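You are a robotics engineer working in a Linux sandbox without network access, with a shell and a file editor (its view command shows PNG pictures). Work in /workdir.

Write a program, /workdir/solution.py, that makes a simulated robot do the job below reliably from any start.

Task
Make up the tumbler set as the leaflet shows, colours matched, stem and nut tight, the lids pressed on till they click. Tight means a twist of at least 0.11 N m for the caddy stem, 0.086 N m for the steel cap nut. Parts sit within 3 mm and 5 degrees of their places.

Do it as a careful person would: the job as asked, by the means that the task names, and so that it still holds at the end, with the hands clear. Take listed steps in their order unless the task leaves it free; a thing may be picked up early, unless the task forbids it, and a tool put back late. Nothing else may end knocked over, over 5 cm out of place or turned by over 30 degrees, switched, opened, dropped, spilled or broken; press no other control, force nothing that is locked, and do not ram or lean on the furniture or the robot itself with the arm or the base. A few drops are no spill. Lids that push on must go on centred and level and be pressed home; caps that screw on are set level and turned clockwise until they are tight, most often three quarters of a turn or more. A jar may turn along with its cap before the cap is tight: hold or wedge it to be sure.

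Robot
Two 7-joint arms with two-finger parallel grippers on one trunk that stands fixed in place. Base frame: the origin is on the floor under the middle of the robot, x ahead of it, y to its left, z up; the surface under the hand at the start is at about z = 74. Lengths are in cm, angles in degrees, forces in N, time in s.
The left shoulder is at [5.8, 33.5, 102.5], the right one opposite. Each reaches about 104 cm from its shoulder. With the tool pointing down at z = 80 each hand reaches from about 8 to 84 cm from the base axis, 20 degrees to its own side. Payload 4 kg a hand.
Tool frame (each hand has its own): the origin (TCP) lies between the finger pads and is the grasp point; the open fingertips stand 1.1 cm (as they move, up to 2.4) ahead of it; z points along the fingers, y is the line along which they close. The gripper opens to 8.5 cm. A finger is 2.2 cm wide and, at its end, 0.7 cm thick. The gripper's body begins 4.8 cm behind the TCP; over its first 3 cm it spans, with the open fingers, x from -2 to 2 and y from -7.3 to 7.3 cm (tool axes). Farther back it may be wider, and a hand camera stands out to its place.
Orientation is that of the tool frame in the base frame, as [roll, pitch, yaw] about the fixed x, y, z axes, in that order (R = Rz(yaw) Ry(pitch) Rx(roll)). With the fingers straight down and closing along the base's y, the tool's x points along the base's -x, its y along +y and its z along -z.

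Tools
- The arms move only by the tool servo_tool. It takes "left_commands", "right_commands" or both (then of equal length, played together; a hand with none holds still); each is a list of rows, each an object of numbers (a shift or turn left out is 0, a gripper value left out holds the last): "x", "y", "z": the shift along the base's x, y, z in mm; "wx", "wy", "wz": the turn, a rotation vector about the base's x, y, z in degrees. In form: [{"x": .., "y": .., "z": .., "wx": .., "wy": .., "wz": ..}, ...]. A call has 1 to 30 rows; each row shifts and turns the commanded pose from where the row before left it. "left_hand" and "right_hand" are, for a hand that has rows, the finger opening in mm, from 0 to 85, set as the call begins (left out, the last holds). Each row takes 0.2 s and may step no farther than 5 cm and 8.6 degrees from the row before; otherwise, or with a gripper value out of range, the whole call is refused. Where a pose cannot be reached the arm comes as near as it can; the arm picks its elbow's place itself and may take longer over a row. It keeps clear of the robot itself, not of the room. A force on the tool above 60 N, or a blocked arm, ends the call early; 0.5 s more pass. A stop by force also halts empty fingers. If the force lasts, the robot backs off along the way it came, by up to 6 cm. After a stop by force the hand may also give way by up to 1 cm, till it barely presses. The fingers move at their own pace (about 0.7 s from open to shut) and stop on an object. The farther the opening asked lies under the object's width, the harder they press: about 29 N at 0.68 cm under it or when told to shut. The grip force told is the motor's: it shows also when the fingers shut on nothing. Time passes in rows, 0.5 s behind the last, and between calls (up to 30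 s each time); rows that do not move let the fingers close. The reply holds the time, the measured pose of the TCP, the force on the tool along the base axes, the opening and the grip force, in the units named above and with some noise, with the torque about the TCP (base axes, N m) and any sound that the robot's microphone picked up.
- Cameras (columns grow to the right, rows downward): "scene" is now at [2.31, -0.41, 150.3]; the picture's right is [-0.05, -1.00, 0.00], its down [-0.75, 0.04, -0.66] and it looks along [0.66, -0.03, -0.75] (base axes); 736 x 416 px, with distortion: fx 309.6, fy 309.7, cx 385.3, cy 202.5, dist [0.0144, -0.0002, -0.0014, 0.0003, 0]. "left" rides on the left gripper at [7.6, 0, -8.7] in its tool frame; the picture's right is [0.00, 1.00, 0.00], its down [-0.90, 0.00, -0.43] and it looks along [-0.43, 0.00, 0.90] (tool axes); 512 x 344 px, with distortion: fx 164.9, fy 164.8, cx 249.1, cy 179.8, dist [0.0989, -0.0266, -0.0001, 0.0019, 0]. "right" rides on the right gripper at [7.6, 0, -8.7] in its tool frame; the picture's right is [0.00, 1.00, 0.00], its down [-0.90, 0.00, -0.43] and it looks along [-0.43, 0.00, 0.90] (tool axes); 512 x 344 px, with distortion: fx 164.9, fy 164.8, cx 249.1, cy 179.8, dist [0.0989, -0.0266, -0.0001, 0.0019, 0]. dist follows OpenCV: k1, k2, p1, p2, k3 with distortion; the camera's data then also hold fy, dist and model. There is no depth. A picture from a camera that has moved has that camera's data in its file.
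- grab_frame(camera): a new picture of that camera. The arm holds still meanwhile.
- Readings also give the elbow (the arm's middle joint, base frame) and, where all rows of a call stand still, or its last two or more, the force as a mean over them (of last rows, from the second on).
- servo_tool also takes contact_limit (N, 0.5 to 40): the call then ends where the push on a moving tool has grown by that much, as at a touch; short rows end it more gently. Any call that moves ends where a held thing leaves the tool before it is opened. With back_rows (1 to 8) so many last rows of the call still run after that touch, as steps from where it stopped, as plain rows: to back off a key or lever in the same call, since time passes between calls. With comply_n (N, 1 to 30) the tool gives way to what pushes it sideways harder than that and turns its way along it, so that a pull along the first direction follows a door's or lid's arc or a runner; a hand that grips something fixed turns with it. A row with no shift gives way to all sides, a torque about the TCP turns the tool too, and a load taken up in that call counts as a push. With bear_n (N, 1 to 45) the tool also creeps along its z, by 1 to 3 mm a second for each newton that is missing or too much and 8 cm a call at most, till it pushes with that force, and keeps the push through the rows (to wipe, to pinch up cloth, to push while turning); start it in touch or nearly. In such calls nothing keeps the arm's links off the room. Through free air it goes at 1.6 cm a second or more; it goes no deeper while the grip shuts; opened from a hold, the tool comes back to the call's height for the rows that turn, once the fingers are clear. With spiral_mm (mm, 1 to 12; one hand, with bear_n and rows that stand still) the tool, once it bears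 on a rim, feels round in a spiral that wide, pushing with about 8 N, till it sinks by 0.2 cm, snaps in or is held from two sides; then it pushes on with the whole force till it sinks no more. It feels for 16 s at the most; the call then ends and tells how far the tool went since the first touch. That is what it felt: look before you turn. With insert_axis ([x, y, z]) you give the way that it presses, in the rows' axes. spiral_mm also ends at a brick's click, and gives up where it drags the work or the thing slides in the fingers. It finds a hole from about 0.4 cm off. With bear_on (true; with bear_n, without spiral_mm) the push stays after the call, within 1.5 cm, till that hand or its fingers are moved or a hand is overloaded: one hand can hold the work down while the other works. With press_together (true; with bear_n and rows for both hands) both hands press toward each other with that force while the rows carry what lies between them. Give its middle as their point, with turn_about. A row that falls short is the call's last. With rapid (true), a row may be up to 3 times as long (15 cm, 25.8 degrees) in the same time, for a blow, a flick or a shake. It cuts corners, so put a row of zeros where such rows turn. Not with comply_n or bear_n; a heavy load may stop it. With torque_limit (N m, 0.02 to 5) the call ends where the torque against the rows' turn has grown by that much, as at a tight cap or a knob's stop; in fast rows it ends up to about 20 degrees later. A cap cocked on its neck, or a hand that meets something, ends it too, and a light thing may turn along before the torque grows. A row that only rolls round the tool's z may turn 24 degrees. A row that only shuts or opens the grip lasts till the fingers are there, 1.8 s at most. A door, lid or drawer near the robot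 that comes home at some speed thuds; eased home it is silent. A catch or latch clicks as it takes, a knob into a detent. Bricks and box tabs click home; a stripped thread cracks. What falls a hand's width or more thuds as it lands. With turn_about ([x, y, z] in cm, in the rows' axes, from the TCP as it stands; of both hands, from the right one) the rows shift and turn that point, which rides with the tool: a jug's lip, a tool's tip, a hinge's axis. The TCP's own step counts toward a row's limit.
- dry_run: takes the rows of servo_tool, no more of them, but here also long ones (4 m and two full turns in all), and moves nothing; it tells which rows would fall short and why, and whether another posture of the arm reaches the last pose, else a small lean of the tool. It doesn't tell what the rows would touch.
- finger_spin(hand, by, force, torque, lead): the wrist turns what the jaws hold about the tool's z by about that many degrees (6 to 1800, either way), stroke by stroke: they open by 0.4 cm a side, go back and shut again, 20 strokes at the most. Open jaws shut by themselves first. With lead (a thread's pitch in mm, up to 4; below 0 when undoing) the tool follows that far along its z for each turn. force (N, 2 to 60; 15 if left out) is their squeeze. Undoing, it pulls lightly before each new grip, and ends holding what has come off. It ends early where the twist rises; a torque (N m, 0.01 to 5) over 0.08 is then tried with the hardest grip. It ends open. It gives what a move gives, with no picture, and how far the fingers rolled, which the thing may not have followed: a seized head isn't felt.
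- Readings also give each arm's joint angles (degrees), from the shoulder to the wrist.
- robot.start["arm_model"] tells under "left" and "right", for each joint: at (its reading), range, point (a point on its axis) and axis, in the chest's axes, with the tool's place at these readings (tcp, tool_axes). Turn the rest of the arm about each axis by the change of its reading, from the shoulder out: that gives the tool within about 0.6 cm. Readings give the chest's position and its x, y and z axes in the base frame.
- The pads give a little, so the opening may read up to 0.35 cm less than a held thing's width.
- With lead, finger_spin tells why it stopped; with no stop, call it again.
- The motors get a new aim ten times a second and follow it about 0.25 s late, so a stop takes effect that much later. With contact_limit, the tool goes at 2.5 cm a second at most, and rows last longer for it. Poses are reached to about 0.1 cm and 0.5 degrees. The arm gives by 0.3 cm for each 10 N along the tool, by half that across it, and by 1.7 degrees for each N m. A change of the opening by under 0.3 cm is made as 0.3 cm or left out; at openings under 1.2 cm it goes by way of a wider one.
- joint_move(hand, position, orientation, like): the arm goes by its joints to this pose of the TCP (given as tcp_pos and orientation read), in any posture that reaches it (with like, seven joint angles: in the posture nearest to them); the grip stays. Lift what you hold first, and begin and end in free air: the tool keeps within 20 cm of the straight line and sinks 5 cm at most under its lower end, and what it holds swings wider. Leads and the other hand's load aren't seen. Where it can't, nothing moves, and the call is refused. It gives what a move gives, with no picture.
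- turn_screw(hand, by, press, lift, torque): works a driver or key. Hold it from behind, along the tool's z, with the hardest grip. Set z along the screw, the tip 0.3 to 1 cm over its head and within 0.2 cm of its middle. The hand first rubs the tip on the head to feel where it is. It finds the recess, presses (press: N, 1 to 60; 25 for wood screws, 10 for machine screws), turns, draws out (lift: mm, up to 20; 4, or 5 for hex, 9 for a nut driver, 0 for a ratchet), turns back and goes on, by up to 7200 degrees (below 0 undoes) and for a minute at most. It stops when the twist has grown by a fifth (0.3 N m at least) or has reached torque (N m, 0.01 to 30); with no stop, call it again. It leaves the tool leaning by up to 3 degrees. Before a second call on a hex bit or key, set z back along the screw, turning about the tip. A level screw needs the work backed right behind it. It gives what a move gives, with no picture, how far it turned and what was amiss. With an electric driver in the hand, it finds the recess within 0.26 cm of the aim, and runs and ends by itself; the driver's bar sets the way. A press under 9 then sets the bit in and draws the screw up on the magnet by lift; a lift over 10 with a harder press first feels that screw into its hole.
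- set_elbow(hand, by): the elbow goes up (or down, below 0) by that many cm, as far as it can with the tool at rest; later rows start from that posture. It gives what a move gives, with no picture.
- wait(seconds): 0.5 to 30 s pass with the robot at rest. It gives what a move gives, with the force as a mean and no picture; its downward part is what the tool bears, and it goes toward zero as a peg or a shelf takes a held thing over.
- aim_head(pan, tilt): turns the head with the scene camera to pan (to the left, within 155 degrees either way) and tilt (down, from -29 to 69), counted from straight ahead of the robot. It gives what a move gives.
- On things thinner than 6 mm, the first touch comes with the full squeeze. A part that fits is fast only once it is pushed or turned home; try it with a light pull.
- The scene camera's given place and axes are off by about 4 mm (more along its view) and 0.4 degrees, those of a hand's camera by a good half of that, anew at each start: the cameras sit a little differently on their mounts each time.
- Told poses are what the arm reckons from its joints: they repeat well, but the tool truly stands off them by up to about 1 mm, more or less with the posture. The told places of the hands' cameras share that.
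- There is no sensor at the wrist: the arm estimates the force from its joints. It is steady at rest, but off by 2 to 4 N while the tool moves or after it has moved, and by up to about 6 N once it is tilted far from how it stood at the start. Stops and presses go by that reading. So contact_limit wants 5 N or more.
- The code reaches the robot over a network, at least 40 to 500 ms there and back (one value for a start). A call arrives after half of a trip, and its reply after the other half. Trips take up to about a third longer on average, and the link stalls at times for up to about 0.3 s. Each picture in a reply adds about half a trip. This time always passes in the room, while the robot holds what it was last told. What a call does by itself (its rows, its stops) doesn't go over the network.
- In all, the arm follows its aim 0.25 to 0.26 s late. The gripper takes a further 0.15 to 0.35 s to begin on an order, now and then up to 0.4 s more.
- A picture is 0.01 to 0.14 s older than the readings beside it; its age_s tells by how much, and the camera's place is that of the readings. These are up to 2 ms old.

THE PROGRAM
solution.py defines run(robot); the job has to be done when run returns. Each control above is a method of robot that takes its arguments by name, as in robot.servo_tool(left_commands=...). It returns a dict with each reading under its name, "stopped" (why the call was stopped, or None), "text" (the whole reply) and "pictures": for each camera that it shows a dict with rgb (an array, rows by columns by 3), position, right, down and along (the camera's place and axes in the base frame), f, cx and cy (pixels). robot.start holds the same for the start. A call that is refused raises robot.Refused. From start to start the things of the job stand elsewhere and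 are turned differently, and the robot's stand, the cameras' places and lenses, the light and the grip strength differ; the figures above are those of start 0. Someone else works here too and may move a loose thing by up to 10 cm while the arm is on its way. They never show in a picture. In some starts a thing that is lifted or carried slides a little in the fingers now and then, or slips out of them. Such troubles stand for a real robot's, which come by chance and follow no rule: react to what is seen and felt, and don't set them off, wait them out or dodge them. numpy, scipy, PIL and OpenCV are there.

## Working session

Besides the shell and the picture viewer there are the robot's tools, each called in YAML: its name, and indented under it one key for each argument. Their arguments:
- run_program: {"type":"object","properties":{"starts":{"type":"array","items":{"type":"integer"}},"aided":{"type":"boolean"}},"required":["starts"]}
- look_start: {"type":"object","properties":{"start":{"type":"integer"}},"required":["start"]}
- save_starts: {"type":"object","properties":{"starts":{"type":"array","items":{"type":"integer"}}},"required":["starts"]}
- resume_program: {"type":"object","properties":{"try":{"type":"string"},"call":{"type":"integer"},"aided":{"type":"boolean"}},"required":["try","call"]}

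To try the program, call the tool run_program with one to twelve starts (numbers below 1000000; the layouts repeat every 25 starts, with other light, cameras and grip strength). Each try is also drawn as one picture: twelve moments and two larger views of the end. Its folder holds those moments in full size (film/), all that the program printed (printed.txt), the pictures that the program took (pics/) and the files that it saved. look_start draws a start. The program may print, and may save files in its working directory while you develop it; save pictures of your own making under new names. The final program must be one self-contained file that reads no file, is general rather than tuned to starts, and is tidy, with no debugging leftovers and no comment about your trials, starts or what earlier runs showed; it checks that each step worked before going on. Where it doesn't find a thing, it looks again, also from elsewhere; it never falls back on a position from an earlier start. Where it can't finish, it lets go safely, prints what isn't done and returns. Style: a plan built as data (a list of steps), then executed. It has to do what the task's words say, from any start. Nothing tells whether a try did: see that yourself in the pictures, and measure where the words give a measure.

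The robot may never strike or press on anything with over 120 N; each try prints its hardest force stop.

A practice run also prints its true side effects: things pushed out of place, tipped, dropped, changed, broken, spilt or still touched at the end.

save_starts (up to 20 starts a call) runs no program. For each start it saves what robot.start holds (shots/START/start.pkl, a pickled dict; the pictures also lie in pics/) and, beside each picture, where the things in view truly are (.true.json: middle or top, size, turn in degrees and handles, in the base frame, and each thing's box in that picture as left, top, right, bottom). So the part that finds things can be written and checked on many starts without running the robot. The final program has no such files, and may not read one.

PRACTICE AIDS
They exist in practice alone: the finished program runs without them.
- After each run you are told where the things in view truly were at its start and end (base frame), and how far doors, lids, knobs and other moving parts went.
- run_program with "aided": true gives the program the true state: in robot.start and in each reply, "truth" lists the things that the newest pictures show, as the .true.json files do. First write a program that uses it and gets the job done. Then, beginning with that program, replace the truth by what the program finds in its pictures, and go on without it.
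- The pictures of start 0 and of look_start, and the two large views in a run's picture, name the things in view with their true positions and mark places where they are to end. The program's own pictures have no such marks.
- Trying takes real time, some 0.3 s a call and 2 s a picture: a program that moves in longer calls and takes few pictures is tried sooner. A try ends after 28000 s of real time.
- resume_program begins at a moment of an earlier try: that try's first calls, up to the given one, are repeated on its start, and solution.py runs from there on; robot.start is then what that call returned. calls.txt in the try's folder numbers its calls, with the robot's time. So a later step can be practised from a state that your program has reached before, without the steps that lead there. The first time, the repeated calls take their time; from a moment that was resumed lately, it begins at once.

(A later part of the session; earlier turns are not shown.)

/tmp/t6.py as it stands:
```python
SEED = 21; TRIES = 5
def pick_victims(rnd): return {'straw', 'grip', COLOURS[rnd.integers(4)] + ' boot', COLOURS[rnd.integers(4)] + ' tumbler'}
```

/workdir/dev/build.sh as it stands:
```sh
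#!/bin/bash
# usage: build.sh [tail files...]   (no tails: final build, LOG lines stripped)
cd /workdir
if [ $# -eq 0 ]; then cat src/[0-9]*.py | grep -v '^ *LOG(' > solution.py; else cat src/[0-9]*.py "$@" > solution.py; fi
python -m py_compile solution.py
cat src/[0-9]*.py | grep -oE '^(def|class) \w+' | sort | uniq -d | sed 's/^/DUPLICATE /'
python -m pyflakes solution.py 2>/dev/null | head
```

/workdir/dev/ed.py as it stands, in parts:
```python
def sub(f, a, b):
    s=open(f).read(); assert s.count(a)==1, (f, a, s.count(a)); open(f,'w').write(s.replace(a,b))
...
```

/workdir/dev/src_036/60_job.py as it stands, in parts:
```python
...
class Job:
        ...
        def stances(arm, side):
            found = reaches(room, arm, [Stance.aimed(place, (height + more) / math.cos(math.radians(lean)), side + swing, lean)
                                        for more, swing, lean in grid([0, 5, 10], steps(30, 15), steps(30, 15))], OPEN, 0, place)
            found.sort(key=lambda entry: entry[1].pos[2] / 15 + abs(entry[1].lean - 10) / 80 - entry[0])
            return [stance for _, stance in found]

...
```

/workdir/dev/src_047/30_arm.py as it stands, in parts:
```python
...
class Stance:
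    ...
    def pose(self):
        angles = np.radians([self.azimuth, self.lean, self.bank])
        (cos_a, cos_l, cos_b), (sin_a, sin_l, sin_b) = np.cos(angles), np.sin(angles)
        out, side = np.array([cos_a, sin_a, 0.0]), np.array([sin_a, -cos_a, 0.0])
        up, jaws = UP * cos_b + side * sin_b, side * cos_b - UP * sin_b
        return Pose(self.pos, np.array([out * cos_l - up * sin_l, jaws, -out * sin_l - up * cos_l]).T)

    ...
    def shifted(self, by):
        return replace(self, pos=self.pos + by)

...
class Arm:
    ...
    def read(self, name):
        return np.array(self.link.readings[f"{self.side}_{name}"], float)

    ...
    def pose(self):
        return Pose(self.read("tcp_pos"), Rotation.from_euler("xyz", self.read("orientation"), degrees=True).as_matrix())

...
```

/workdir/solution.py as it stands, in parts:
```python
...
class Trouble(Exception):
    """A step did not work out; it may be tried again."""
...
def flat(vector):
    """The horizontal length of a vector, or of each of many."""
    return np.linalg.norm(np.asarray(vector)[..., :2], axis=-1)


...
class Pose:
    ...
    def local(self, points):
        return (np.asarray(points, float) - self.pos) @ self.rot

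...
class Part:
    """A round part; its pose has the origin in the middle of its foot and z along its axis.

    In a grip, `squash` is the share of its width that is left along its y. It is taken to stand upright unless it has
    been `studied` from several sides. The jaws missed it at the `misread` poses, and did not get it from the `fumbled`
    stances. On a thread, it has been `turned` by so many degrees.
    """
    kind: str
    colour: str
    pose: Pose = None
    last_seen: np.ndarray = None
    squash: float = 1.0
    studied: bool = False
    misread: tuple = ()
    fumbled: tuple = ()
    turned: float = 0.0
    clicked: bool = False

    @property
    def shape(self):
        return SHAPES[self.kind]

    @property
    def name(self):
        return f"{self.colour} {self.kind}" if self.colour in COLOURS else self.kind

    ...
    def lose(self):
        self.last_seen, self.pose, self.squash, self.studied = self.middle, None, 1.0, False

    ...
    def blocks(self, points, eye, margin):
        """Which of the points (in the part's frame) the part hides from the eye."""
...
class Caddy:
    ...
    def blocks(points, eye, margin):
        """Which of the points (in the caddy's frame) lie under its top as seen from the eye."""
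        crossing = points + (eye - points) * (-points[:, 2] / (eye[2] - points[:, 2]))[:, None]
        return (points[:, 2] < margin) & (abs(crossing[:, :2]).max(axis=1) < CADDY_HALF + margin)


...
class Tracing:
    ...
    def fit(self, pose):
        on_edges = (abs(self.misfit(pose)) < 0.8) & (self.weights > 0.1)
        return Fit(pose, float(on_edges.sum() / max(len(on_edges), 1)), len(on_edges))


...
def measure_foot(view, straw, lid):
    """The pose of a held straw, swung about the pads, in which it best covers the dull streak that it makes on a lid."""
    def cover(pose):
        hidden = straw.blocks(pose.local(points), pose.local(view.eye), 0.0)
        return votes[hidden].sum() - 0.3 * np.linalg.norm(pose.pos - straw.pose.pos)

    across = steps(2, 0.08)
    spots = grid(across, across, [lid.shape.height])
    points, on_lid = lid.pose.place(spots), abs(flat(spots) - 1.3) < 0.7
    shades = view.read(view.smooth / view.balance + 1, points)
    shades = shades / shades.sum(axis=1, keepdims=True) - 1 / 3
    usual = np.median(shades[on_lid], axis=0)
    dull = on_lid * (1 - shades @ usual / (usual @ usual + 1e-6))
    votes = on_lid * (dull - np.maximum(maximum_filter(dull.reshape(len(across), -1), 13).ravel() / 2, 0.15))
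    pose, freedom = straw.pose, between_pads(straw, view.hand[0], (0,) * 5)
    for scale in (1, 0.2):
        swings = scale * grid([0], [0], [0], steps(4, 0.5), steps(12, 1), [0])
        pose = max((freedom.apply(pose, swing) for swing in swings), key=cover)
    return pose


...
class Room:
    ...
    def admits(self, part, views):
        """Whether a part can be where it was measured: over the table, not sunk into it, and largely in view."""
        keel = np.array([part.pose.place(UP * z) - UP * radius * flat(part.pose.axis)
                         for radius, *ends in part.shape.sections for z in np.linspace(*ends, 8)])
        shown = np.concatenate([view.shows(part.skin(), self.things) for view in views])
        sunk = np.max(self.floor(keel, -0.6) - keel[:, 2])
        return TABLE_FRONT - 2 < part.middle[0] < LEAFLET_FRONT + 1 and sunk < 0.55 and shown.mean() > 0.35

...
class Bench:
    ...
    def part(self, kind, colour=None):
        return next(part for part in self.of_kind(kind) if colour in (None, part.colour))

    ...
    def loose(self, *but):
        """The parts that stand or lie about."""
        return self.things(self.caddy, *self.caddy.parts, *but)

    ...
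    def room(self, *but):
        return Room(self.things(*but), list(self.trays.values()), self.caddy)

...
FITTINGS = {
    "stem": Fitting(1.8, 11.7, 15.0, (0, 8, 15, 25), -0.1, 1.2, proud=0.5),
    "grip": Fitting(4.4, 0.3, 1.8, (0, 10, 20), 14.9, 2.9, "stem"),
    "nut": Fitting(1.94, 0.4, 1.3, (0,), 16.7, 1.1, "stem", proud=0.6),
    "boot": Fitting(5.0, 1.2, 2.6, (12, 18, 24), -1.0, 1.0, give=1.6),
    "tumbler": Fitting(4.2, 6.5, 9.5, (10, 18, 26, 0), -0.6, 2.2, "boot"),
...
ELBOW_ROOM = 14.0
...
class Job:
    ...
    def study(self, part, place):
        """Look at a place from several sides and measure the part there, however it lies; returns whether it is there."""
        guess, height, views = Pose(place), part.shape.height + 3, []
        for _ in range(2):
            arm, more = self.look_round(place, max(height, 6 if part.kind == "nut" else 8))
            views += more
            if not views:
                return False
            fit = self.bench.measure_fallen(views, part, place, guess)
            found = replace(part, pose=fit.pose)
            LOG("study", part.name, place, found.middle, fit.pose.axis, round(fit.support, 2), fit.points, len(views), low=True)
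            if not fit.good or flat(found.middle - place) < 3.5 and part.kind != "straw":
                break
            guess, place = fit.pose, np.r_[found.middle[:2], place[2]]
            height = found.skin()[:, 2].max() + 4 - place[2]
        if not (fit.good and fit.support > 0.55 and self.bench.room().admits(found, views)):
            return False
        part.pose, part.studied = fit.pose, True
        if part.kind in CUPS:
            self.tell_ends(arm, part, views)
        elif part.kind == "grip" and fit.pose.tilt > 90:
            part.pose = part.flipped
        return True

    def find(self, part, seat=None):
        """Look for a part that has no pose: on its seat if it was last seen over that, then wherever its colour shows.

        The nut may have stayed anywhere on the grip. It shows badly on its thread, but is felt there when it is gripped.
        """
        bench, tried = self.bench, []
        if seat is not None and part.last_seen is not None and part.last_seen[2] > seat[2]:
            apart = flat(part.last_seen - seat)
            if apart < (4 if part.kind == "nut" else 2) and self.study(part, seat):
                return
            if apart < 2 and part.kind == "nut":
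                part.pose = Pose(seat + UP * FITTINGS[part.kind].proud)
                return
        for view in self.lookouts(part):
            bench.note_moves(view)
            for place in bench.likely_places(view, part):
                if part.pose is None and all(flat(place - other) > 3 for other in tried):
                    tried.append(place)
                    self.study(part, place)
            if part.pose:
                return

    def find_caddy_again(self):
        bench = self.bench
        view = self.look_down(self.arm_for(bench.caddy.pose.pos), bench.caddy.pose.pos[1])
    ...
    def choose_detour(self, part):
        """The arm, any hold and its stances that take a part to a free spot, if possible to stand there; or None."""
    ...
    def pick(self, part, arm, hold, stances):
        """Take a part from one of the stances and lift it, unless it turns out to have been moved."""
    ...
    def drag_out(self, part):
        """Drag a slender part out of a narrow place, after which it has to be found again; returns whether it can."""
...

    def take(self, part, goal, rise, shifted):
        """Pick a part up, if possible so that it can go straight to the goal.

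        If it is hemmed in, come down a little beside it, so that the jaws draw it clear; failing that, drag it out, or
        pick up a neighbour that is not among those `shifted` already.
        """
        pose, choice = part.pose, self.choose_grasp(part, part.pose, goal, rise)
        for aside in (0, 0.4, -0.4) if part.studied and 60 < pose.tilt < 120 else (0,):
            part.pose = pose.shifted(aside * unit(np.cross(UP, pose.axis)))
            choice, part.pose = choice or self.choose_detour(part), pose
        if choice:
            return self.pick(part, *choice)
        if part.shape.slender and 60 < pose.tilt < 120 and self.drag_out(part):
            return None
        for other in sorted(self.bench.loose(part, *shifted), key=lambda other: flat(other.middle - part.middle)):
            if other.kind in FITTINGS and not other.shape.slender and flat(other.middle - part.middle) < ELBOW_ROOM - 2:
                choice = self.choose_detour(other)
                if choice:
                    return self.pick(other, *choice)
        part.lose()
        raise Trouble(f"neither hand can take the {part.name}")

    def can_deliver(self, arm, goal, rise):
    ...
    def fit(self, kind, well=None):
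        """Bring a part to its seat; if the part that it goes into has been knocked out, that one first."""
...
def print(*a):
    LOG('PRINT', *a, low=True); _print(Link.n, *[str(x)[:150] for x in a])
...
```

```bash
cd /workdir; cat > /tmp/e1.py <<'E'
exec(open('dev/ed.py').read())
sub(V,'''in which it best covers the dull streak that it makes on a lid."""
    def cover(pose):
        hidden = straw.blocks(pose.local(points), pose.local(view.eye), 0.0)
''','''in which it best covers the dull streak that it makes on a lid.

    The very end of the tube mirrors the lid, and so is not part of the streak.
    """
    def cover(pose):
        streak = pose.shifted(0.55 * pose.axis)
        hidden = straw.blocks(streak.local(points), streak.local(view.eye), 0.0)
''')
sub(H,'''    been `studied` from several sides. The jaws missed it at the `misread` poses, and did not get it from the `fumbled`
    stances. On a thread, it has been `turned` by so many degrees.
''','''    been `studied` from several sides, and is `elusive` once a search for it has failed. The jaws missed it at the
    `misread` poses, and did not get it from the `fumbled` stances. On a thread, it has been `turned` by so many degrees.
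''')
sub(H,'''    studied: bool = False
''','''    studied: bool = False
    elusive: bool = False
''')
sub(J,'''        if not (fit.good and fit.support > 0.55 and self.bench.room().admits(found, views)):''','''        if not (fit.good and (fit.support > 0.55 or part.elusive) and self.bench.room().admits(found, views)):''')
sub(J,'''            if part.pose:
                return

    def find_caddy_again''','''            if part.pose:
                return
        part.elusive = True

    def find_caddy_again''')
sub(J,'''        if choice:
            return self.pick(part, *choice)
        if part.shape.slender and 60 < pose.tilt < 120 and self.drag_out(part):
            return None
        for other in sorted(self.bench.loose(part, *shifted), key=lambda other: flat(other.middle - part.middle)):
            if other.kind in FITTINGS and not other.shape.slender and flat(other.middle - part.middle) < ELBOW_ROOM - 2:
                choice = self.choose_detour(other)
                if choice:
                    return self.pick(other, *choice)
        part.lose()
        raise Trouble(f"neither hand can take the {part.name}")
''','''        if choice:
            self.pick(part, *choice)
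        elif not (part.shape.slender and 60 < pose.tilt < 120 and self.drag_out(part) or self.make_room(part, shifted)):
            part.lose()
            raise Trouble(f"neither hand can take the {part.name}")
''')
sub(J,'''    def take(self, part, goal, rise, shifted):''','''    def make_room(self, part, shifted):
        """Pick up a neighbour of a part that is not among those `shifted` already; returns whether there is one."""
        for other in sorted(self.bench.loose(part, *shifted), key=lambda other: flat(other.middle - part.middle)):
            if other.kind in FITTINGS and not other.shape.slender and flat(other.middle - part.middle) < ELBOW_ROOM - 2:
                choice = self.choose_detour(other)
                if choice:
                    self.pick(other, *choice)
                    return True
        return False

    def take(self, part, goal, rise, shifted):''')
sub(J,'''        If it is hemmed in, come down a little beside it, so that the jaws draw it clear; failing that, drag it out, or
        pick up a neighbour that is not among those `shifted` already.
''','''        If it is hemmed in, come down a little beside it, so that the jaws draw it clear; or drag it out; or make room.
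''')
E
python /tmp/e1.py; cat > dev/lint.py <<'E'
import ast,re,collections
s=open('/workdir/solution.py').read(); t=ast.parse(s); used=collections.Counter()
for n in ast.walk(t):
    if isinstance(n,ast.Name) and isinstance(n.ctx,ast.Load): used[n.id]+=1
    if isinstance(n,ast.Attribute) and isinstance(n.ctx,ast.Load): used[n.attr]+=1
for n in ast.walk(t):
    if isinstance(n,(ast.FunctionDef,ast.ClassDef)) and not used[n.name] and not n.name.startswith('__'): print('unused',n.name)
    if isinstance(n,(ast.Import,ast.ImportFrom)):
        for a in n.names:
            if not used[a.asname or a.name]: print('unused import',a.name)
    if isinstance(n,ast.FunctionDef):
        loads={m.id for m in ast.walk(n) if isinstance(m,ast.Name) and isinstance(m.ctx,ast.Load)}
        for x in {m.id for m in ast.walk(n) if isinstance(m,ast.Name) and isinstance(m.ctx,ast.Store)}|{a.arg for a in n.args.args}:
            if x not in loads and x not in('_','self'): print('unused local',n.name,x)
for n in t.body:
    if isinstance(n,ast.Assign):
        for m in ast.walk(n):
            if isinstance(m,ast.Name) and isinstance(m.ctx,ast.Store) and not used[m.id]: print('unused const',m.id)
L=s.split('\n'); print(len(L),'lines; over 120:',sum(len(l)>120 for l in L),'over 125:',sum(len(l)>125 for l in L),'max',max(map(len,L)))
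print(re.findall(r'\n{4,}.{0,30}',s))
E
bash dev/build.sh; python dev/lint.py; cat src/30_arm.py | grep -v '^ *LOG('
```

```text
unused run
2780 lines; over 120: 38 over 125: 7 max 135
[]

# ----------------------------------------------------------------------------------------------
# The arms
# ----------------------------------------------------------------------------------------------

UPPER_ARM, FOREARM, WRIST_TO_TCP = 42.08, 31.43, 31.0
LONGEST_REACH = 72.6
LEAST_WRIST_BEND, WIDEST_WRIST_BEND, WIDEST_WRIST_TWIST = 18.0, 110.0, 125.0
USUAL_SWIVEL = 45.0
OPEN = 8.5


def lean_of(hold):
    """How far the hand leans from the axis of a part that has this pose in the tool frame."""
    return math.degrees(math.atan2(-hold.axis[0], -hold.axis[2]))


@dataclass
class Stance:
    """A tool pose: the camera lies toward `azimuth`, the hand leans that way by `lean`, and sideways by `bank`."""
    pos: np.ndarray
    azimuth: float
    lean: float
    bank: float = 0.0

    @classmethod
    def of(cls, pose):
        jaws, rise = pose.rot[:, 1], pose.rot[2]
        return cls(pose.pos, *np.degrees(np.arctan2([jaws[0], -rise[0], -jaws[2]], [-jaws[1], -rise[2], flat(jaws)])))

    @classmethod
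    def aimed(cls, point, ahead, azimuth, lean):
        """The stance that has a point on its axis, so far ahead of the TCP."""
        return cls(point - ahead * cls(point, azimuth, lean).pose.axis, azimuth, lean)

    @classmethod
    def holding(cls, hold, pose, azimuth):
        """The stance that puts a held part's foot on a pose, with its axis as nearly so as level jaws can."""
        stance = cls(pose.pos, azimuth, wrap(lean_of(hold) + pose.tilt_toward(azimuth)))
        return stance.shifted(-stance.pose.rot @ hold.pos)

    @property
    def pose(self):
        angles = np.radians([self.azimuth, self.lean, self.bank])
        (cos_a, cos_l, cos_b), (sin_a, sin_l, sin_b) = np.cos(angles), np.sin(angles)
        out, side = np.array([cos_a, sin_a, 0.0]), np.array([sin_a, -cos_a, 0.0])
        up, jaws = UP * cos_b + side * sin_b, side * cos_b - UP * sin_b
        return Pose(self.pos, np.array([out * cos_l - up * sin_l, jaws, -out * sin_l - up * cos_l]).T)

    @property
    def values(self):
        return np.r_[self.pos, self.azimuth, self.lean, self.bank]

    def apart(self, other):
        """How unlike another stance it is, as a length."""
        change = self.values - other.values
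        return np.linalg.norm(np.r_[change[:3], wrap(change[3:])] * STANCE_METRIC)

    def shifted(self, by):
        return replace(self, pos=self.pos + by)

    def raised(self, by):
        """Moved upward, square to the line on which the jaws close."""
        azimuth, bank = math.radians(self.azimuth), math.radians(self.bank)
        return self.shifted(by * (UP * math.cos(bank) + np.array([math.sin(azimuth), -math.cos(azimuth), 0]) * math.sin(bank)))

    def line_to(self, other, stride):
        """Stances along the straight way to another, no more than `stride` and 8 degrees apart."""
        start, change = self.values, other.values - self.values
        count = math.ceil(max(np.linalg.norm(change[:3]) / stride, np.linalg.norm(change[3:]) / min(8, 4 * stride), 1))
        return [Stance(row[:3], *row[3:]) for row in np.linspace(start, start + change, count + 1)[1:]]


class Chain:
    """The kinematics of one arm."""

    def __init__(self, start, side):
        model, chest = start["arm_model"][side], np.array(start["chest position"], float)
        self.rest, self.limits = np.array(model["at"], float), np.array(model["range"], float)
        self.points, self.axes = np.array(model["point"]) + chest, unit(np.array(model["axis"], float))
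        self.tool = Pose(np.array(model["tcp"]) + chest, np.array(model["tool_axes"], float).T)
        self.shoulder = self.points[1]
        self.outward = 1.0 if side == "left" else -1.0

    def forward(self, joints):
        """The tool's pose and the elbow's place at these joint angles, and how the tool moves with each joint."""
        link, points, axes = Pose(np.zeros(3)), [], []
        for point, axis, rot in zip(self.points, self.axes, turn(self.axes * (joints - self.rest)[:, None])):
            points.append(link.place(point))
            axes.append(link.rot @ axis)
            link = link @ Pose(point - rot @ point, rot)
        tool = link @ self.tool
        return tool, points[3], np.vstack([np.cross(axes, tool.pos - np.array(points)).T / 100, np.transpose(axes)])

    def follow(self, joints, stances):
        """How many of the stances the arm gets through before a joint nears its end or the elbow strays."""
        lowest, highest = np.minimum(self.limits[:, 0] + 4, joints), np.maximum(self.limits[:, 1] - 4, joints)
        if joints[5] > 0:
            lowest[5] = min(joints[5], LEAST_WRIST_BEND - 6)
        for count, stance in enumerate(stances):
            goal = stance.pose
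            for _ in range(5):
                tool, elbow, rates = self.forward(joints)
                miss = np.r_[(goal.pos - tool.pos) / 100, Rotation.from_matrix(goal.rot @ tool.rot.T).as_rotvec()]
                change = np.degrees(rates.T @ np.linalg.solve(rates @ rates.T + 1e-6 * np.eye(6), miss))
                joints = joints + change * min(1.0, 8 / max(abs(change).max(), 1e-9))
                if abs(change).max() < 2:
                    break
            strayed = count > 8 and np.linalg.norm(elbow - self.posture(goal)[0]) > 14
            if strayed or abs(change).max() > 4 or np.any(joints < lowest - 0.5) or np.any(joints > highest + 0.5):
                return count
        return len(stances)

    def posture(self, pose):
        """Where the elbow and the wrist are at a tool pose, with the elbow swung outward as usual."""
        wrist = pose.pos - WRIST_TO_TCP * pose.axis
        span, line = np.linalg.norm(wrist - self.shoulder), unit(wrist - self.shoulder)
        along = (span ** 2 + UPPER_ARM ** 2 - FOREARM ** 2) / (2 * span)
        across = turn(-line * self.outward * USUAL_SWIVEL) @ unit(UP - line * line[2])
        return self.shoulder + along * line + math.sqrt(max(UPPER_ARM ** 2 - along ** 2, 0)) * across, wrist

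    def ease(self, stance):
        """How far a stance lies within the arm's reach and the wrist's bend and twist, in cm; below zero it is out."""
        pose = stance.pose
        elbow, wrist = self.posture(pose)
        forearm, span = unit(wrist - elbow), np.linalg.norm(wrist - self.shoulder)
        bend = angle_between(forearm, pose.axis)
        twist = angle_between(*(line - forearm * (line @ forearm) for line in (self.shoulder - elbow, pose.axis)))
        return min(LONGEST_REACH - span, span - 32, (WIDEST_WRIST_BEND - bend) / 2,
                   (bend - LEAST_WRIST_BEND) / 2, (WIDEST_WRIST_TWIST - twist) / 2)

    def roll(self, stance):
        """The angle of the last joint at a stance."""
        pose = stance.pose
        elbow, wrist = self.posture(pose)
        hinge = np.cross(wrist - elbow, pose.axis) @ pose.rot
        return math.degrees(math.atan2(-self.outward * hinge[0], -hinge[1]))


@dataclass
class Hand:
    """A gripper at an opening; `load` is the part that it holds, and `hold` that part's pose in the tool frame."""
    chain: Chain
    width: float
    load: Part = None
    hold: Pose = None


class Link:
    """The robot's controls, with its newest readings."""

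    def __init__(self, robot):
        self.robot, self.readings = robot, dict(robot.start)

    def call(self, control, **arguments):
        try:
            reply = getattr(self.robot, control)(**arguments)
        except self.robot.Refused as refusal:
            raise Trouble(f"{control} was refused: {refusal}") from None
        self.readings.update(reply)
        return reply

    def picture(self, camera):
        return self.call("grab_frame", camera=camera)["pictures"][camera]


class Arm:
    """One arm with its gripper and camera."""

    def __init__(self, link, side):
        self.link, self.side = link, side
        self.chain = Chain(link.robot.start, side)
        self.aim = self.pose
        self.seat = self.pose.inverse() @ View(link.robot.start["pictures"][side]).told
        self.mount = self.balance = self.load = self.hold = self.held_width = None

    def read(self, name):
        return np.array(self.link.readings[f"{self.side}_{name}"], float)

    @property
    def pose(self):
        return Pose(self.read("tcp_pos"), Rotation.from_euler("xyz", self.read("orientation"), degrees=True).as_matrix())

    @property
    def stance(self):
        return Stance.of(self.pose)

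    @property
    def width(self):
        return float(self.read("width"))

    @property
    def hand(self):
        return Hand(self.chain, self.width, self.load, self.hold)

    @property
    def flipped(self):
        """Whether the shoulder or the wrist is bent the other way round, where its joints soon come to their ends."""
        return self.read("joint angles")[[1, 5]].min() < 0

    def near_turn(self, stance):
        """The stance, with its azimuth counted the short way round from the present one."""
        now = Stance.of(self.aim).azimuth
        return replace(stance, azimuth=now + wrap(stance.azimuth - now))

    def servo(self, rows, **options):
        """Send rows to the arm, and notice if what it holds has left the fingers."""
        reply = self.link.call("servo_tool", **{f"{self.side}_commands": rows}, **options)
        if reply["stopped"] or "bear_n" in options:
            self.aim = self.pose
        if self.load and ("left the tool" in reply["text"] or self.width < self.held_width - 0.7):
            part, self.load = self.load, None
            part.pose = self.pose @ self.hold
            part.lose()
            raise Trouble(f"the {part.name} slipped out of the fingers")
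        return reply

    def play(self, stances, **options):
        """Send the tool through the stances, one row each; returns the last reply."""
        stances = Stance.of(self.aim).line_to(self.near_turn(stances[0]), 4.0) + stances[1:]
        for first in range(0, len(stances), 30):
            rows = []
            for stance in stances[first:first + 30]:
                goal = stance.pose
                twist = Rotation.from_matrix(goal.rot @ self.aim.rot.T).as_rotvec(degrees=True)
                values = np.round(np.r_[10 * (goal.pos - self.aim.pos), twist], 4)
                rows.append(dict(zip(("x", "y", "z", "wx", "wy", "wz"), values.tolist())))
                self.aim = goal
            reply = self.servo(rows, **options)
            if reply["stopped"] or np.linalg.norm(self.pose.pos - self.aim.pos) > 1.5:
                self.aim = self.pose
                break
        return reply

    def sweep(self, corners):
        """Go through free air from corner to corner, putting the elbow back in its place whenever it strays."""
        stride = 3.5 if not self.load else 1.5 if self.load.studied else 2.5
        stances = [stance for pair in zip(corners, corners[1:]) for stance in pair[0].line_to(pair[1], stride) + [pair[1]]]
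        while stances:
            self.tidy_elbow()
            count = min(max(self.chain.follow(self.read("joint angles"), stances), 2), len(stances))
            stopped = self.play(stances[:count])["stopped"]
            if stopped or np.linalg.norm(self.pose.pos - stances[count - 1].pos) > 1.5:
                raise Trouble(f"the {self.side} hand did not get through: {stopped or 'out of reach'}")
            stances = stances[count:]
        self.tidy_elbow()

    def glide(self, goal, stride=2.0, **options):
        """Move straight to a stance."""
        return self.play(Stance.of(self.aim).line_to(self.near_turn(goal), stride), **options)

    def stay(self, rows, **options):
        """Rows that stand still."""
        return self.servo([{"x": 0.0}] * rows, **options)

    def spin(self, by, **options):
        """Turn the tool about the upright through its TCP; above zero is anticlockwise from above."""
        count = math.ceil(abs(by) / 8)
        for first in range(0, count, 30):
            if self.servo([{"wz": float(by / count)}] * min(30, count - first), **options)["stopped"]:
                break
        self.aim = self.pose

    def rise(self, by):
        """Go straight up, also after a press, which leaves the arm's own aim lower than the tool."""
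        goal = Stance.of(self.aim).raised(by)
        self.glide(goal, 0.8)
        self.aim = self.pose
        if self.aim.pos[2] < goal.pos[2] - 0.3:
            self.glide(goal, 0.8)

    def settle(self, goal, within=0.06):
        """Come to rest on a stance in free air, as exactly as the joints allow."""
        for _ in range(3):
            goal = self.near_turn(goal)
            self.play(Stance.of(self.aim).line_to(goal, 1.5) + [goal] * 3)
            if np.linalg.norm(self.pose.pos - goal.pos) < within:
                return
            self.aim = self.pose
        if np.linalg.norm(self.pose.pos - goal.pos) > 0.5:
            raise Trouble(f"the {self.side} hand does not get to its place")

    def jaws(self, width):
        """Set the opening and wait for the fingers."""
        for _ in range(2):
            if not self.stay(1, **{f"{self.side}_hand": float(np.clip(10 * width, 0, 85))})["stopped"]:
                break

    def swing_to(self, stance, joints):
        """Go by the joints to a stance, in the posture nearest to the given one."""
        orientation = Rotation.from_matrix(stance.pose.rot).as_euler("xyz", degrees=True)
        self.link.call("joint_move", hand=self.side, position=stance.pos.tolist(), orientation=orientation.tolist(),
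                       like=[float(angle) for angle in joints])
        self.aim = self.pose

    def tidy_elbow(self):
        rise = self.chain.posture(self.pose)[0][2] - self.read("elbow")[2]
        if abs(rise) > 3.0:
            self.link.call("set_elbow", hand=self.side, by=float(rise))
            self.aim = self.pose

    def look(self):
        view = View(self.link.picture(self.side), self.mount, balance=self.balance)
        view.hand = (view.told @ self.seat.inverse(), self.width)
        if self.load:
            self.load.pose = view.hand[0] @ self.hold
        return view
```

```bash
cd /workdir; for d in runs/048_start*; do echo $d $(stat -c %y $d/ck_00.pkl | cut -c6-16) $(stat -c %y $d/log.txt | cut -c6-16) $(grep STEP $d/log.txt | tail -1 | awk '{print $NF}'); done; for d in runs/037_start3 runs/037_start17 runs/046_start8 runs/046_start22; do echo $d $(stat -c %y $d/ck_00.pkl | cut -c6-16) $(stat -c %y $d/log.txt | cut -c6-16); done; ls -la --time-style=full-iso /tmp/t6.py runs/048_start110 | head -8; awk 'length>120{print FILENAME":"FNR": "$0}' src/*.py | grep -v " LOG("
```

```text
runs/048_start110 01-02 13:25 01-02 14:45 507
runs/048_start111 01-02 13:25 01-02 14:17 224
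runs/048_start114 01-02 13:25 01-02 14:32 377
runs/048_start117 01-02 13:26 01-02 14:48 448
runs/048_start118 01-02 13:25 01-02 14:53 582
runs/048_start119 01-02 13:26 01-02 14:43 366
runs/037_start3 01-01 22:50 01-01 23:27
runs/037_start17 01-01 22:50 01-01 23:20
runs/046_start8 01-02 06:59 01-02 07:38
runs/046_start22 01-02 07:00 01-02 08:06
-rw-r--r-- 1 agent agent   144 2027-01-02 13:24:38.060330419 +0000 /tmp/t6.py

runs/048_start110:
total 224136
drwxr-xr-x   4 agent agent   20480 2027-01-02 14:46:44.584510480 +0000 .
drwxr-xr-x 132 agent agent    4096 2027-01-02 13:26:06.132333638 +0000 ..
-rw-r--r--   1 agent agent   46305 1970-01-01 00:00:00.000000000 +0000 calls.txt
-rw-r--r--   1 agent agent   11031 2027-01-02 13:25:39.869682281 +0000 ck_00.pkl
src/10_head.py:210:     `misread` poses, and did not get it from the `fumbled` stances. On a thread, it has been `turned` by so many degrees.
src/10_head.py:304:         rings = [Band(colour, self.pose.place(well + 2.85 * ring(24)), 0.0) for colour, well in zip(self.colours, WELLS)]
src/20_vision.py:113:         points, chart = np.concatenate([thing.skin() for thing in things]), np.full(self.image.shape[:2], 200, np.float32)
src/20_vision.py:123:         border = np.concatenate([grid([TABLE_FRONT + 0.5], along, [TABLE]), grid([LEAFLET_FRONT], along[::-1], [TABLE])])
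src/20_vision.py:512:     """The few poses in which a slender part that lies level across a place has its outline best on edges, either way round."""
src/20_vision.py:554:     return [replace(fit, support=fit.support - 0.08)] + [measure(views, part, pose, freedom, room.things, 0.3) for pose in poses]
src/20_vision.py:558:     """The fit of a part that rests on the surfaces under it, if that suits the views as well as a free fit; else that."""
src/20_vision.py:579:     return np.mean([view.read(view.highlights(), points).max(axis=1) * view.shows(middles + UP, others) for view in views],
src/20_vision.py:606:         doubts = sum(flat(wrong.pos - pose.pos) < 1 and angle_between(wrong.axis, pose.axis) < 25 for wrong in nut.misread)
src/20_vision.py:623:         white = np.clip((bright / table - 1.05 + 0.45 * coloured) / 0.2, 0, 1) * np.clip((0.2 - vivid) / 0.06, 0, 1) * free
src/20_vision.py:624:         rays = (cv2.line(np.zeros((15, 15), np.uint8), (7, 7), end, 1) for end in np.rint(7 + 7 * ring(8)[:, :2]).astype(int).tolist())
src/20_vision.py:626:         mouth = np.clip((1 - bright / (rim + 0.01)) / 0.2 - 0.6, 0, 1) * np.clip((rim / table - 0.65) / 0.2, 0, 1) * free
src/20_vision.py:643:         """For each place of the tip and way of the axis, how well the tip and the tube show, and their shares in sight."""
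src/20_vision.py:645:             offsets = axes[:, None, None] * np.reshape(along, (-1, 1, 1)) + across[:, None, None] * np.reshape(aside, (-1, 1))
src/20_vision.py:766:     weights = np.maximum(np.sum(areas @ part.pose.rot.T * unit(view.eye - points), axis=1), 0) * view.shows(points, others)
src/30_arm.py:65:         return self.shifted(by * (UP * math.cos(bank) + np.array([math.sin(azimuth), -math.cos(azimuth), 0]) * math.sin(bank)))
src/30_arm.py:182:         return Pose(self.read("tcp_pos"), Rotation.from_euler("xyz", self.read("orientation"), degrees=True).as_matrix())
src/30_arm.py:238:         stances = [stance for pair in zip(corners, corners[1:]) for stance in pair[0].line_to(pair[1], stride) + [pair[1]]]
src/40_room.py:7: LEAFLET = grid([LEAFLET_FRONT], np.arange(-24.0, 22, 2), np.arange(2.0, 36, 2)) @ [[1, 0, 0], [0, 1, 0], [0.3, 0, 1]] + UP * TABLE
src/40_room.py:30:         """The pose in which a slender shape lies across the surfaces and rims at a place, pointing toward an azimuth."""
src/40_room.py:32:         radii, along = np.array([(radius, z - half) for radius, *ends in shape.sections for z in np.linspace(*ends, 40)]).T
src/40_room.py:72:         stations = (feet[:, None] + axes[:, None] * np.linspace(0.2, part.shape.height - 0.2, 17)[:, None]).reshape(-1, 3)
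src/50_bench.py:34:         rims = [Band("wood", tray.place(square_outline(TRAY_HALF, 0.8)), TRAY_RIM - TABLE) for tray in self.trays.values()]
src/50_bench.py:137:             fit = measure([view], caddy, best_match([view], caddy, caddy.pose, changes, others=others)[0], LYING_FLAT, others)
src/50_bench.py:139:             caddy.missed = not (fit.support > np.interp(len(caddy.parts), [3, 4, 10], [0.75, 0.6, 0.5]) and fit.points > 40)
src/60_job.py:11:     The jaws take it by `diameter`, or by up to `give` less, between the heights `lowest` and `top`, with one of the `leans`.
src/60_job.py:57:         return min(self.leans) - 14 < lean_of(hold) < max(self.leans) + 8 and lowest > min(self.lowest, self.depth) - 0.3
src/60_job.py:75: MISSES = ((0, 0), (0, 0), (-0.15, 0), (0.15, 0), (0, 0.15), (0, -0.15), (-0.33, 0), (0.33, 0))  # along and across the pads
src/60_job.py:335:         found.sort(key=lambda entry: entry[1].pos[2] / 15 + abs(entry[1].lean - (15 if height > 7 else 30)) / 80 - entry[0])
src/60_job.py:369:         """Look at a place from several sides and measure the part there, however it lies; returns whether it is there."""
src/60_job.py:395:         The nut may have stayed anywhere on the grip. It shows badly on its thread, but is felt there when it is gripped.
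src/60_job.py:428:         """Those of the stances at which a hand can take or leave a part on a place, as (merit, stance), the best first."""
src/60_job.py:434:         """The reachable stances, all round its axis, that get a hold on a part at a pose; those that failed count less."""
src/60_job.py:444:         stances = [Stance.holding(hold, part.shape.resting(place, azimuth, tilt), azimuth) for azimuth in range(0, 360, 10)]
src/60_job.py:515:                        if any(clears(part, hold, tilt) for tilt in landing_tilts(part, hold, side))] for holds in groups]
src/60_job.py:524:         """Measure a part from just above it; returns whether it is still at its place. If it is in doubt, it is lost."""
src/60_job.py:722:                     for landing in islice(self.landings(arm, part, arm.hold, side), 40) if not fussy or suitable(*landing))
src/60_job.py:861:         stance = self.go(arm, [entry[1] for entry in sorted(found, key=lambda entry: 0.04 * entry[1].lean - entry[0])], 2.0)
```

```bash
cd /workdir; awk 'length>120 {print FILENAME":"FNR": "$0}' src/*.py | grep -v " LOG("; wc -l src/*.py solution.py
```

```text
src/10_head.py:210:     `misread` poses, and did not get it from the `fumbled` stances. On a thread, it has been `turned` by so many degrees.
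src/10_head.py:304:         rings = [Band(colour, self.pose.place(well + 2.85 * ring(24)), 0.0) for colour, well in zip(self.colours, WELLS)]
src/20_vision.py:113:         points, chart = np.concatenate([thing.skin() for thing in things]), np.full(self.image.shape[:2], 200, np.float32)
src/20_vision.py:123:         border = np.concatenate([grid([TABLE_FRONT + 0.5], along, [TABLE]), grid([LEAFLET_FRONT], along[::-1], [TABLE])])
src/20_vision.py:512:     """The few poses in which a slender part that lies level across a place has its outline best on edges, either way round."""
src/20_vision.py:554:     return [replace(fit, support=fit.support - 0.08)] + [measure(views, part, pose, freedom, room.things, 0.3) for pose in poses]
src/20_vision.py:558:     """The fit of a part that rests on the surfaces under it, if that suits the views as well as a free fit; else that."""
src/20_vision.py:579:     return np.mean([view.read(view.highlights(), points).max(axis=1) * view.shows(middles + UP, others) for view in views],
src/20_vision.py:606:         doubts = sum(flat(wrong.pos - pose.pos) < 1 and angle_between(wrong.axis, pose.axis) < 25 for wrong in nut.misread)
src/20_vision.py:623:         white = np.clip((bright / table - 1.05 + 0.45 * coloured) / 0.2, 0, 1) * np.clip((0.2 - vivid) / 0.06, 0, 1) * free
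src/20_vision.py:624:         rays = (cv2.line(np.zeros((15, 15), np.uint8), (7, 7), end, 1) for end in np.rint(7 + 7 * ring(8)[:, :2]).astype(int).tolist())
src/20_vision.py:626:         mouth = np.clip((1 - bright / (rim + 0.01)) / 0.2 - 0.6, 0, 1) * np.clip((rim / table - 0.65) / 0.2, 0, 1) * free
src/20_vision.py:643:         """For each place of the tip and way of the axis, how well the tip and the tube show, and their shares in sight."""
src/20_vision.py:645:             offsets = axes[:, None, None] * np.reshape(along, (-1, 1, 1)) + across[:, None, None] * np.reshape(aside, (-1, 1))
src/20_vision.py:766:     weights = np.maximum(np.sum(areas @ part.pose.rot.T * unit(view.eye - points), axis=1), 0) * view.shows(points, others)
src/30_arm.py:65:         return self.shifted(by * (UP * math.cos(bank) + np.array([math.sin(azimuth), -math.cos(azimuth), 0]) * math.sin(bank)))
src/30_arm.py:182:         return Pose(self.read("tcp_pos"), Rotation.from_euler("xyz", self.read("orientation"), degrees=True).as_matrix())
src/30_arm.py:238:         stances = [stance for pair in zip(corners, corners[1:]) for stance in pair[0].line_to(pair[1], stride) + [pair[1]]]
src/40_room.py:7: LEAFLET = grid([LEAFLET_FRONT], np.arange(-24.0, 22, 2), np.arange(2.0, 36, 2)) @ [[1, 0, 0], [0, 1, 0], [0.3, 0, 1]] + UP * TABLE
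src/40_room.py:30:         """The pose in which a slender shape lies across the surfaces and rims at a place, pointing toward an azimuth."""
src/40_room.py:32:         radii, along = np.array([(radius, z - half) for radius, *ends in shape.sections for z in np.linspace(*ends, 40)]).T
src/40_room.py:72:         stations = (feet[:, None] + axes[:, None] * np.linspace(0.2, part.shape.height - 0.2, 17)[:, None]).reshape(-1, 3)
src/50_bench.py:34:         rims = [Band("wood", tray.place(square_outline(TRAY_HALF, 0.8)), TRAY_RIM - TABLE) for tray in self.trays.values()]
src/50_bench.py:137:             fit = measure([view], caddy, best_match([view], caddy, caddy.pose, changes, others=others)[0], LYING_FLAT, others)
src/50_bench.py:139:             caddy.missed = not (fit.support > np.interp(len(caddy.parts), [3, 4, 10], [0.75, 0.6, 0.5]) and fit.points > 40)
src/60_job.py:11:     The jaws take it by `diameter`, or by up to `give` less, between the heights `lowest` and `top`, with one of the `leans`.
src/60_job.py:57:         return min(self.leans) - 14 < lean_of(hold) < max(self.leans) + 8 and lowest > min(self.lowest, self.depth) - 0.3
src/60_job.py:75: MISSES = ((0, 0), (0, 0), (-0.15, 0), (0.15, 0), (0, 0.15), (0, -0.15), (-0.33, 0), (0.33, 0))  # along and across the pads
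src/60_job.py:335:         found.sort(key=lambda entry: entry[1].pos[2] / 15 + abs(entry[1].lean - (15 if height > 7 else 30)) / 80 - entry[0])
src/60_job.py:369:         """Look at a place from several sides and measure the part there, however it lies; returns whether it is there."""
src/60_job.py:395:         The nut may have stayed anywhere on the grip. It shows badly on its thread, but is felt there when it is gripped.
src/60_job.py:428:         """Those of the stances at which a hand can take or leave a part on a place, as (merit, stance), the best first."""
src/60_job.py:434:         """The reachable stances, all round its axis, that get a hold on a part at a pose; those that failed count less."""
src/60_job.py:444:         stances = [Stance.holding(hold, part.shape.resting(place, azimuth, tilt), azimuth) for azimuth in range(0, 360, 10)]
src/60_job.py:515:                        if any(clears(part, hold, tilt) for tilt in landing_tilts(part, hold, side))] for holds in groups]
src/60_job.py:524:         """Measure a part from just above it; returns whether it is still at its place. If it is in doubt, it is lost."""
src/60_job.py:722:                     for landing in islice(self.landings(arm, part, arm.hold, side), 40) if not fussy or suitable(*landing))
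src/60_job.py:861:         stance = self.go(arm, [entry[1] for entry in sorted(found, key=lambda entry: 0.04 * entry[1].lean - entry[0])], 2.0)
   360 src/10_head.py
   769 src/20_vision.py
   307 src/30_arm.py
   168 src/40_room.py
   158 src/50_bench.py
   987 src/60_job.py
    54 src/70_plan.py
  2779 solution.py
  5582 total
```

```bash
cd /workdir; cp -r src dev/src_049pre; python - <<'E'
import re
exec(open('dev/ed.py').read())
import ast
def S(f,a,b):
    sub(f,a,b)
S(H,"`misread` poses, and did not get it from the `fumbled` stances. On a thread, it has been `turned` by so many degrees.","`misread` poses, and did not get it from the `fumbled` stances. It has been `turned` on a thread by so many degrees.")
E
sed -n 205,215p src/10_head.py; cat dev/ed.py; awk 'length>120 {print FILENAME":"FNR": "length}' src/*.py | wc -l; which black yapf autopep8 ruff
```

```text
class Part:
    """A round part; its pose has the origin in the middle of its foot and z along its axis.

    In a grip, `squash` is the share of its width that is left along its y. It is taken to stand upright unless it has
    been `studied` from several sides, and is `elusive` once a search for it has failed. The jaws missed it at the
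    `misread` poses, and did not get it from the `fumbled` stances. It has been `turned` on a thread by so many degrees.
    """
    kind: str
    colour: str
    pose: Pose = None
    last_seen: np.ndarray = None
def sub(f, a, b):
    s=open(f).read(); assert s.count(a)==1, (f, a, s.count(a)); open(f,'w').write(s.replace(a,b))
def between(f, a, b, new):
    s=open(f).read(); i=s.index(a); j=s.index(b,i) if b else len(s); open(f,'w').write(s[:i]+new+s[j:])
H,V,A,R,B,J,P=['/workdir/src/'+n+'.py' for n in ('10_head','20_vision','30_arm','40_room','50_bench','60_job','70_plan')]
46which: no black in (/usr/local/sbin:/usr/local/bin:/usr/sbin:/usr/bin:/sbin:/bin)
which: no yapf in (/usr/local/sbin:/usr/local/bin:/usr/sbin:/usr/bin:/sbin:/bin)
which: no autopep8 in (/usr/local/sbin:/usr/local/bin:/usr/sbin:/usr/bin:/sbin:/bin)
which: no ruff in (/usr/local/sbin:/usr/local/bin:/usr/sbin:/usr/bin:/sbin:/bin)
```

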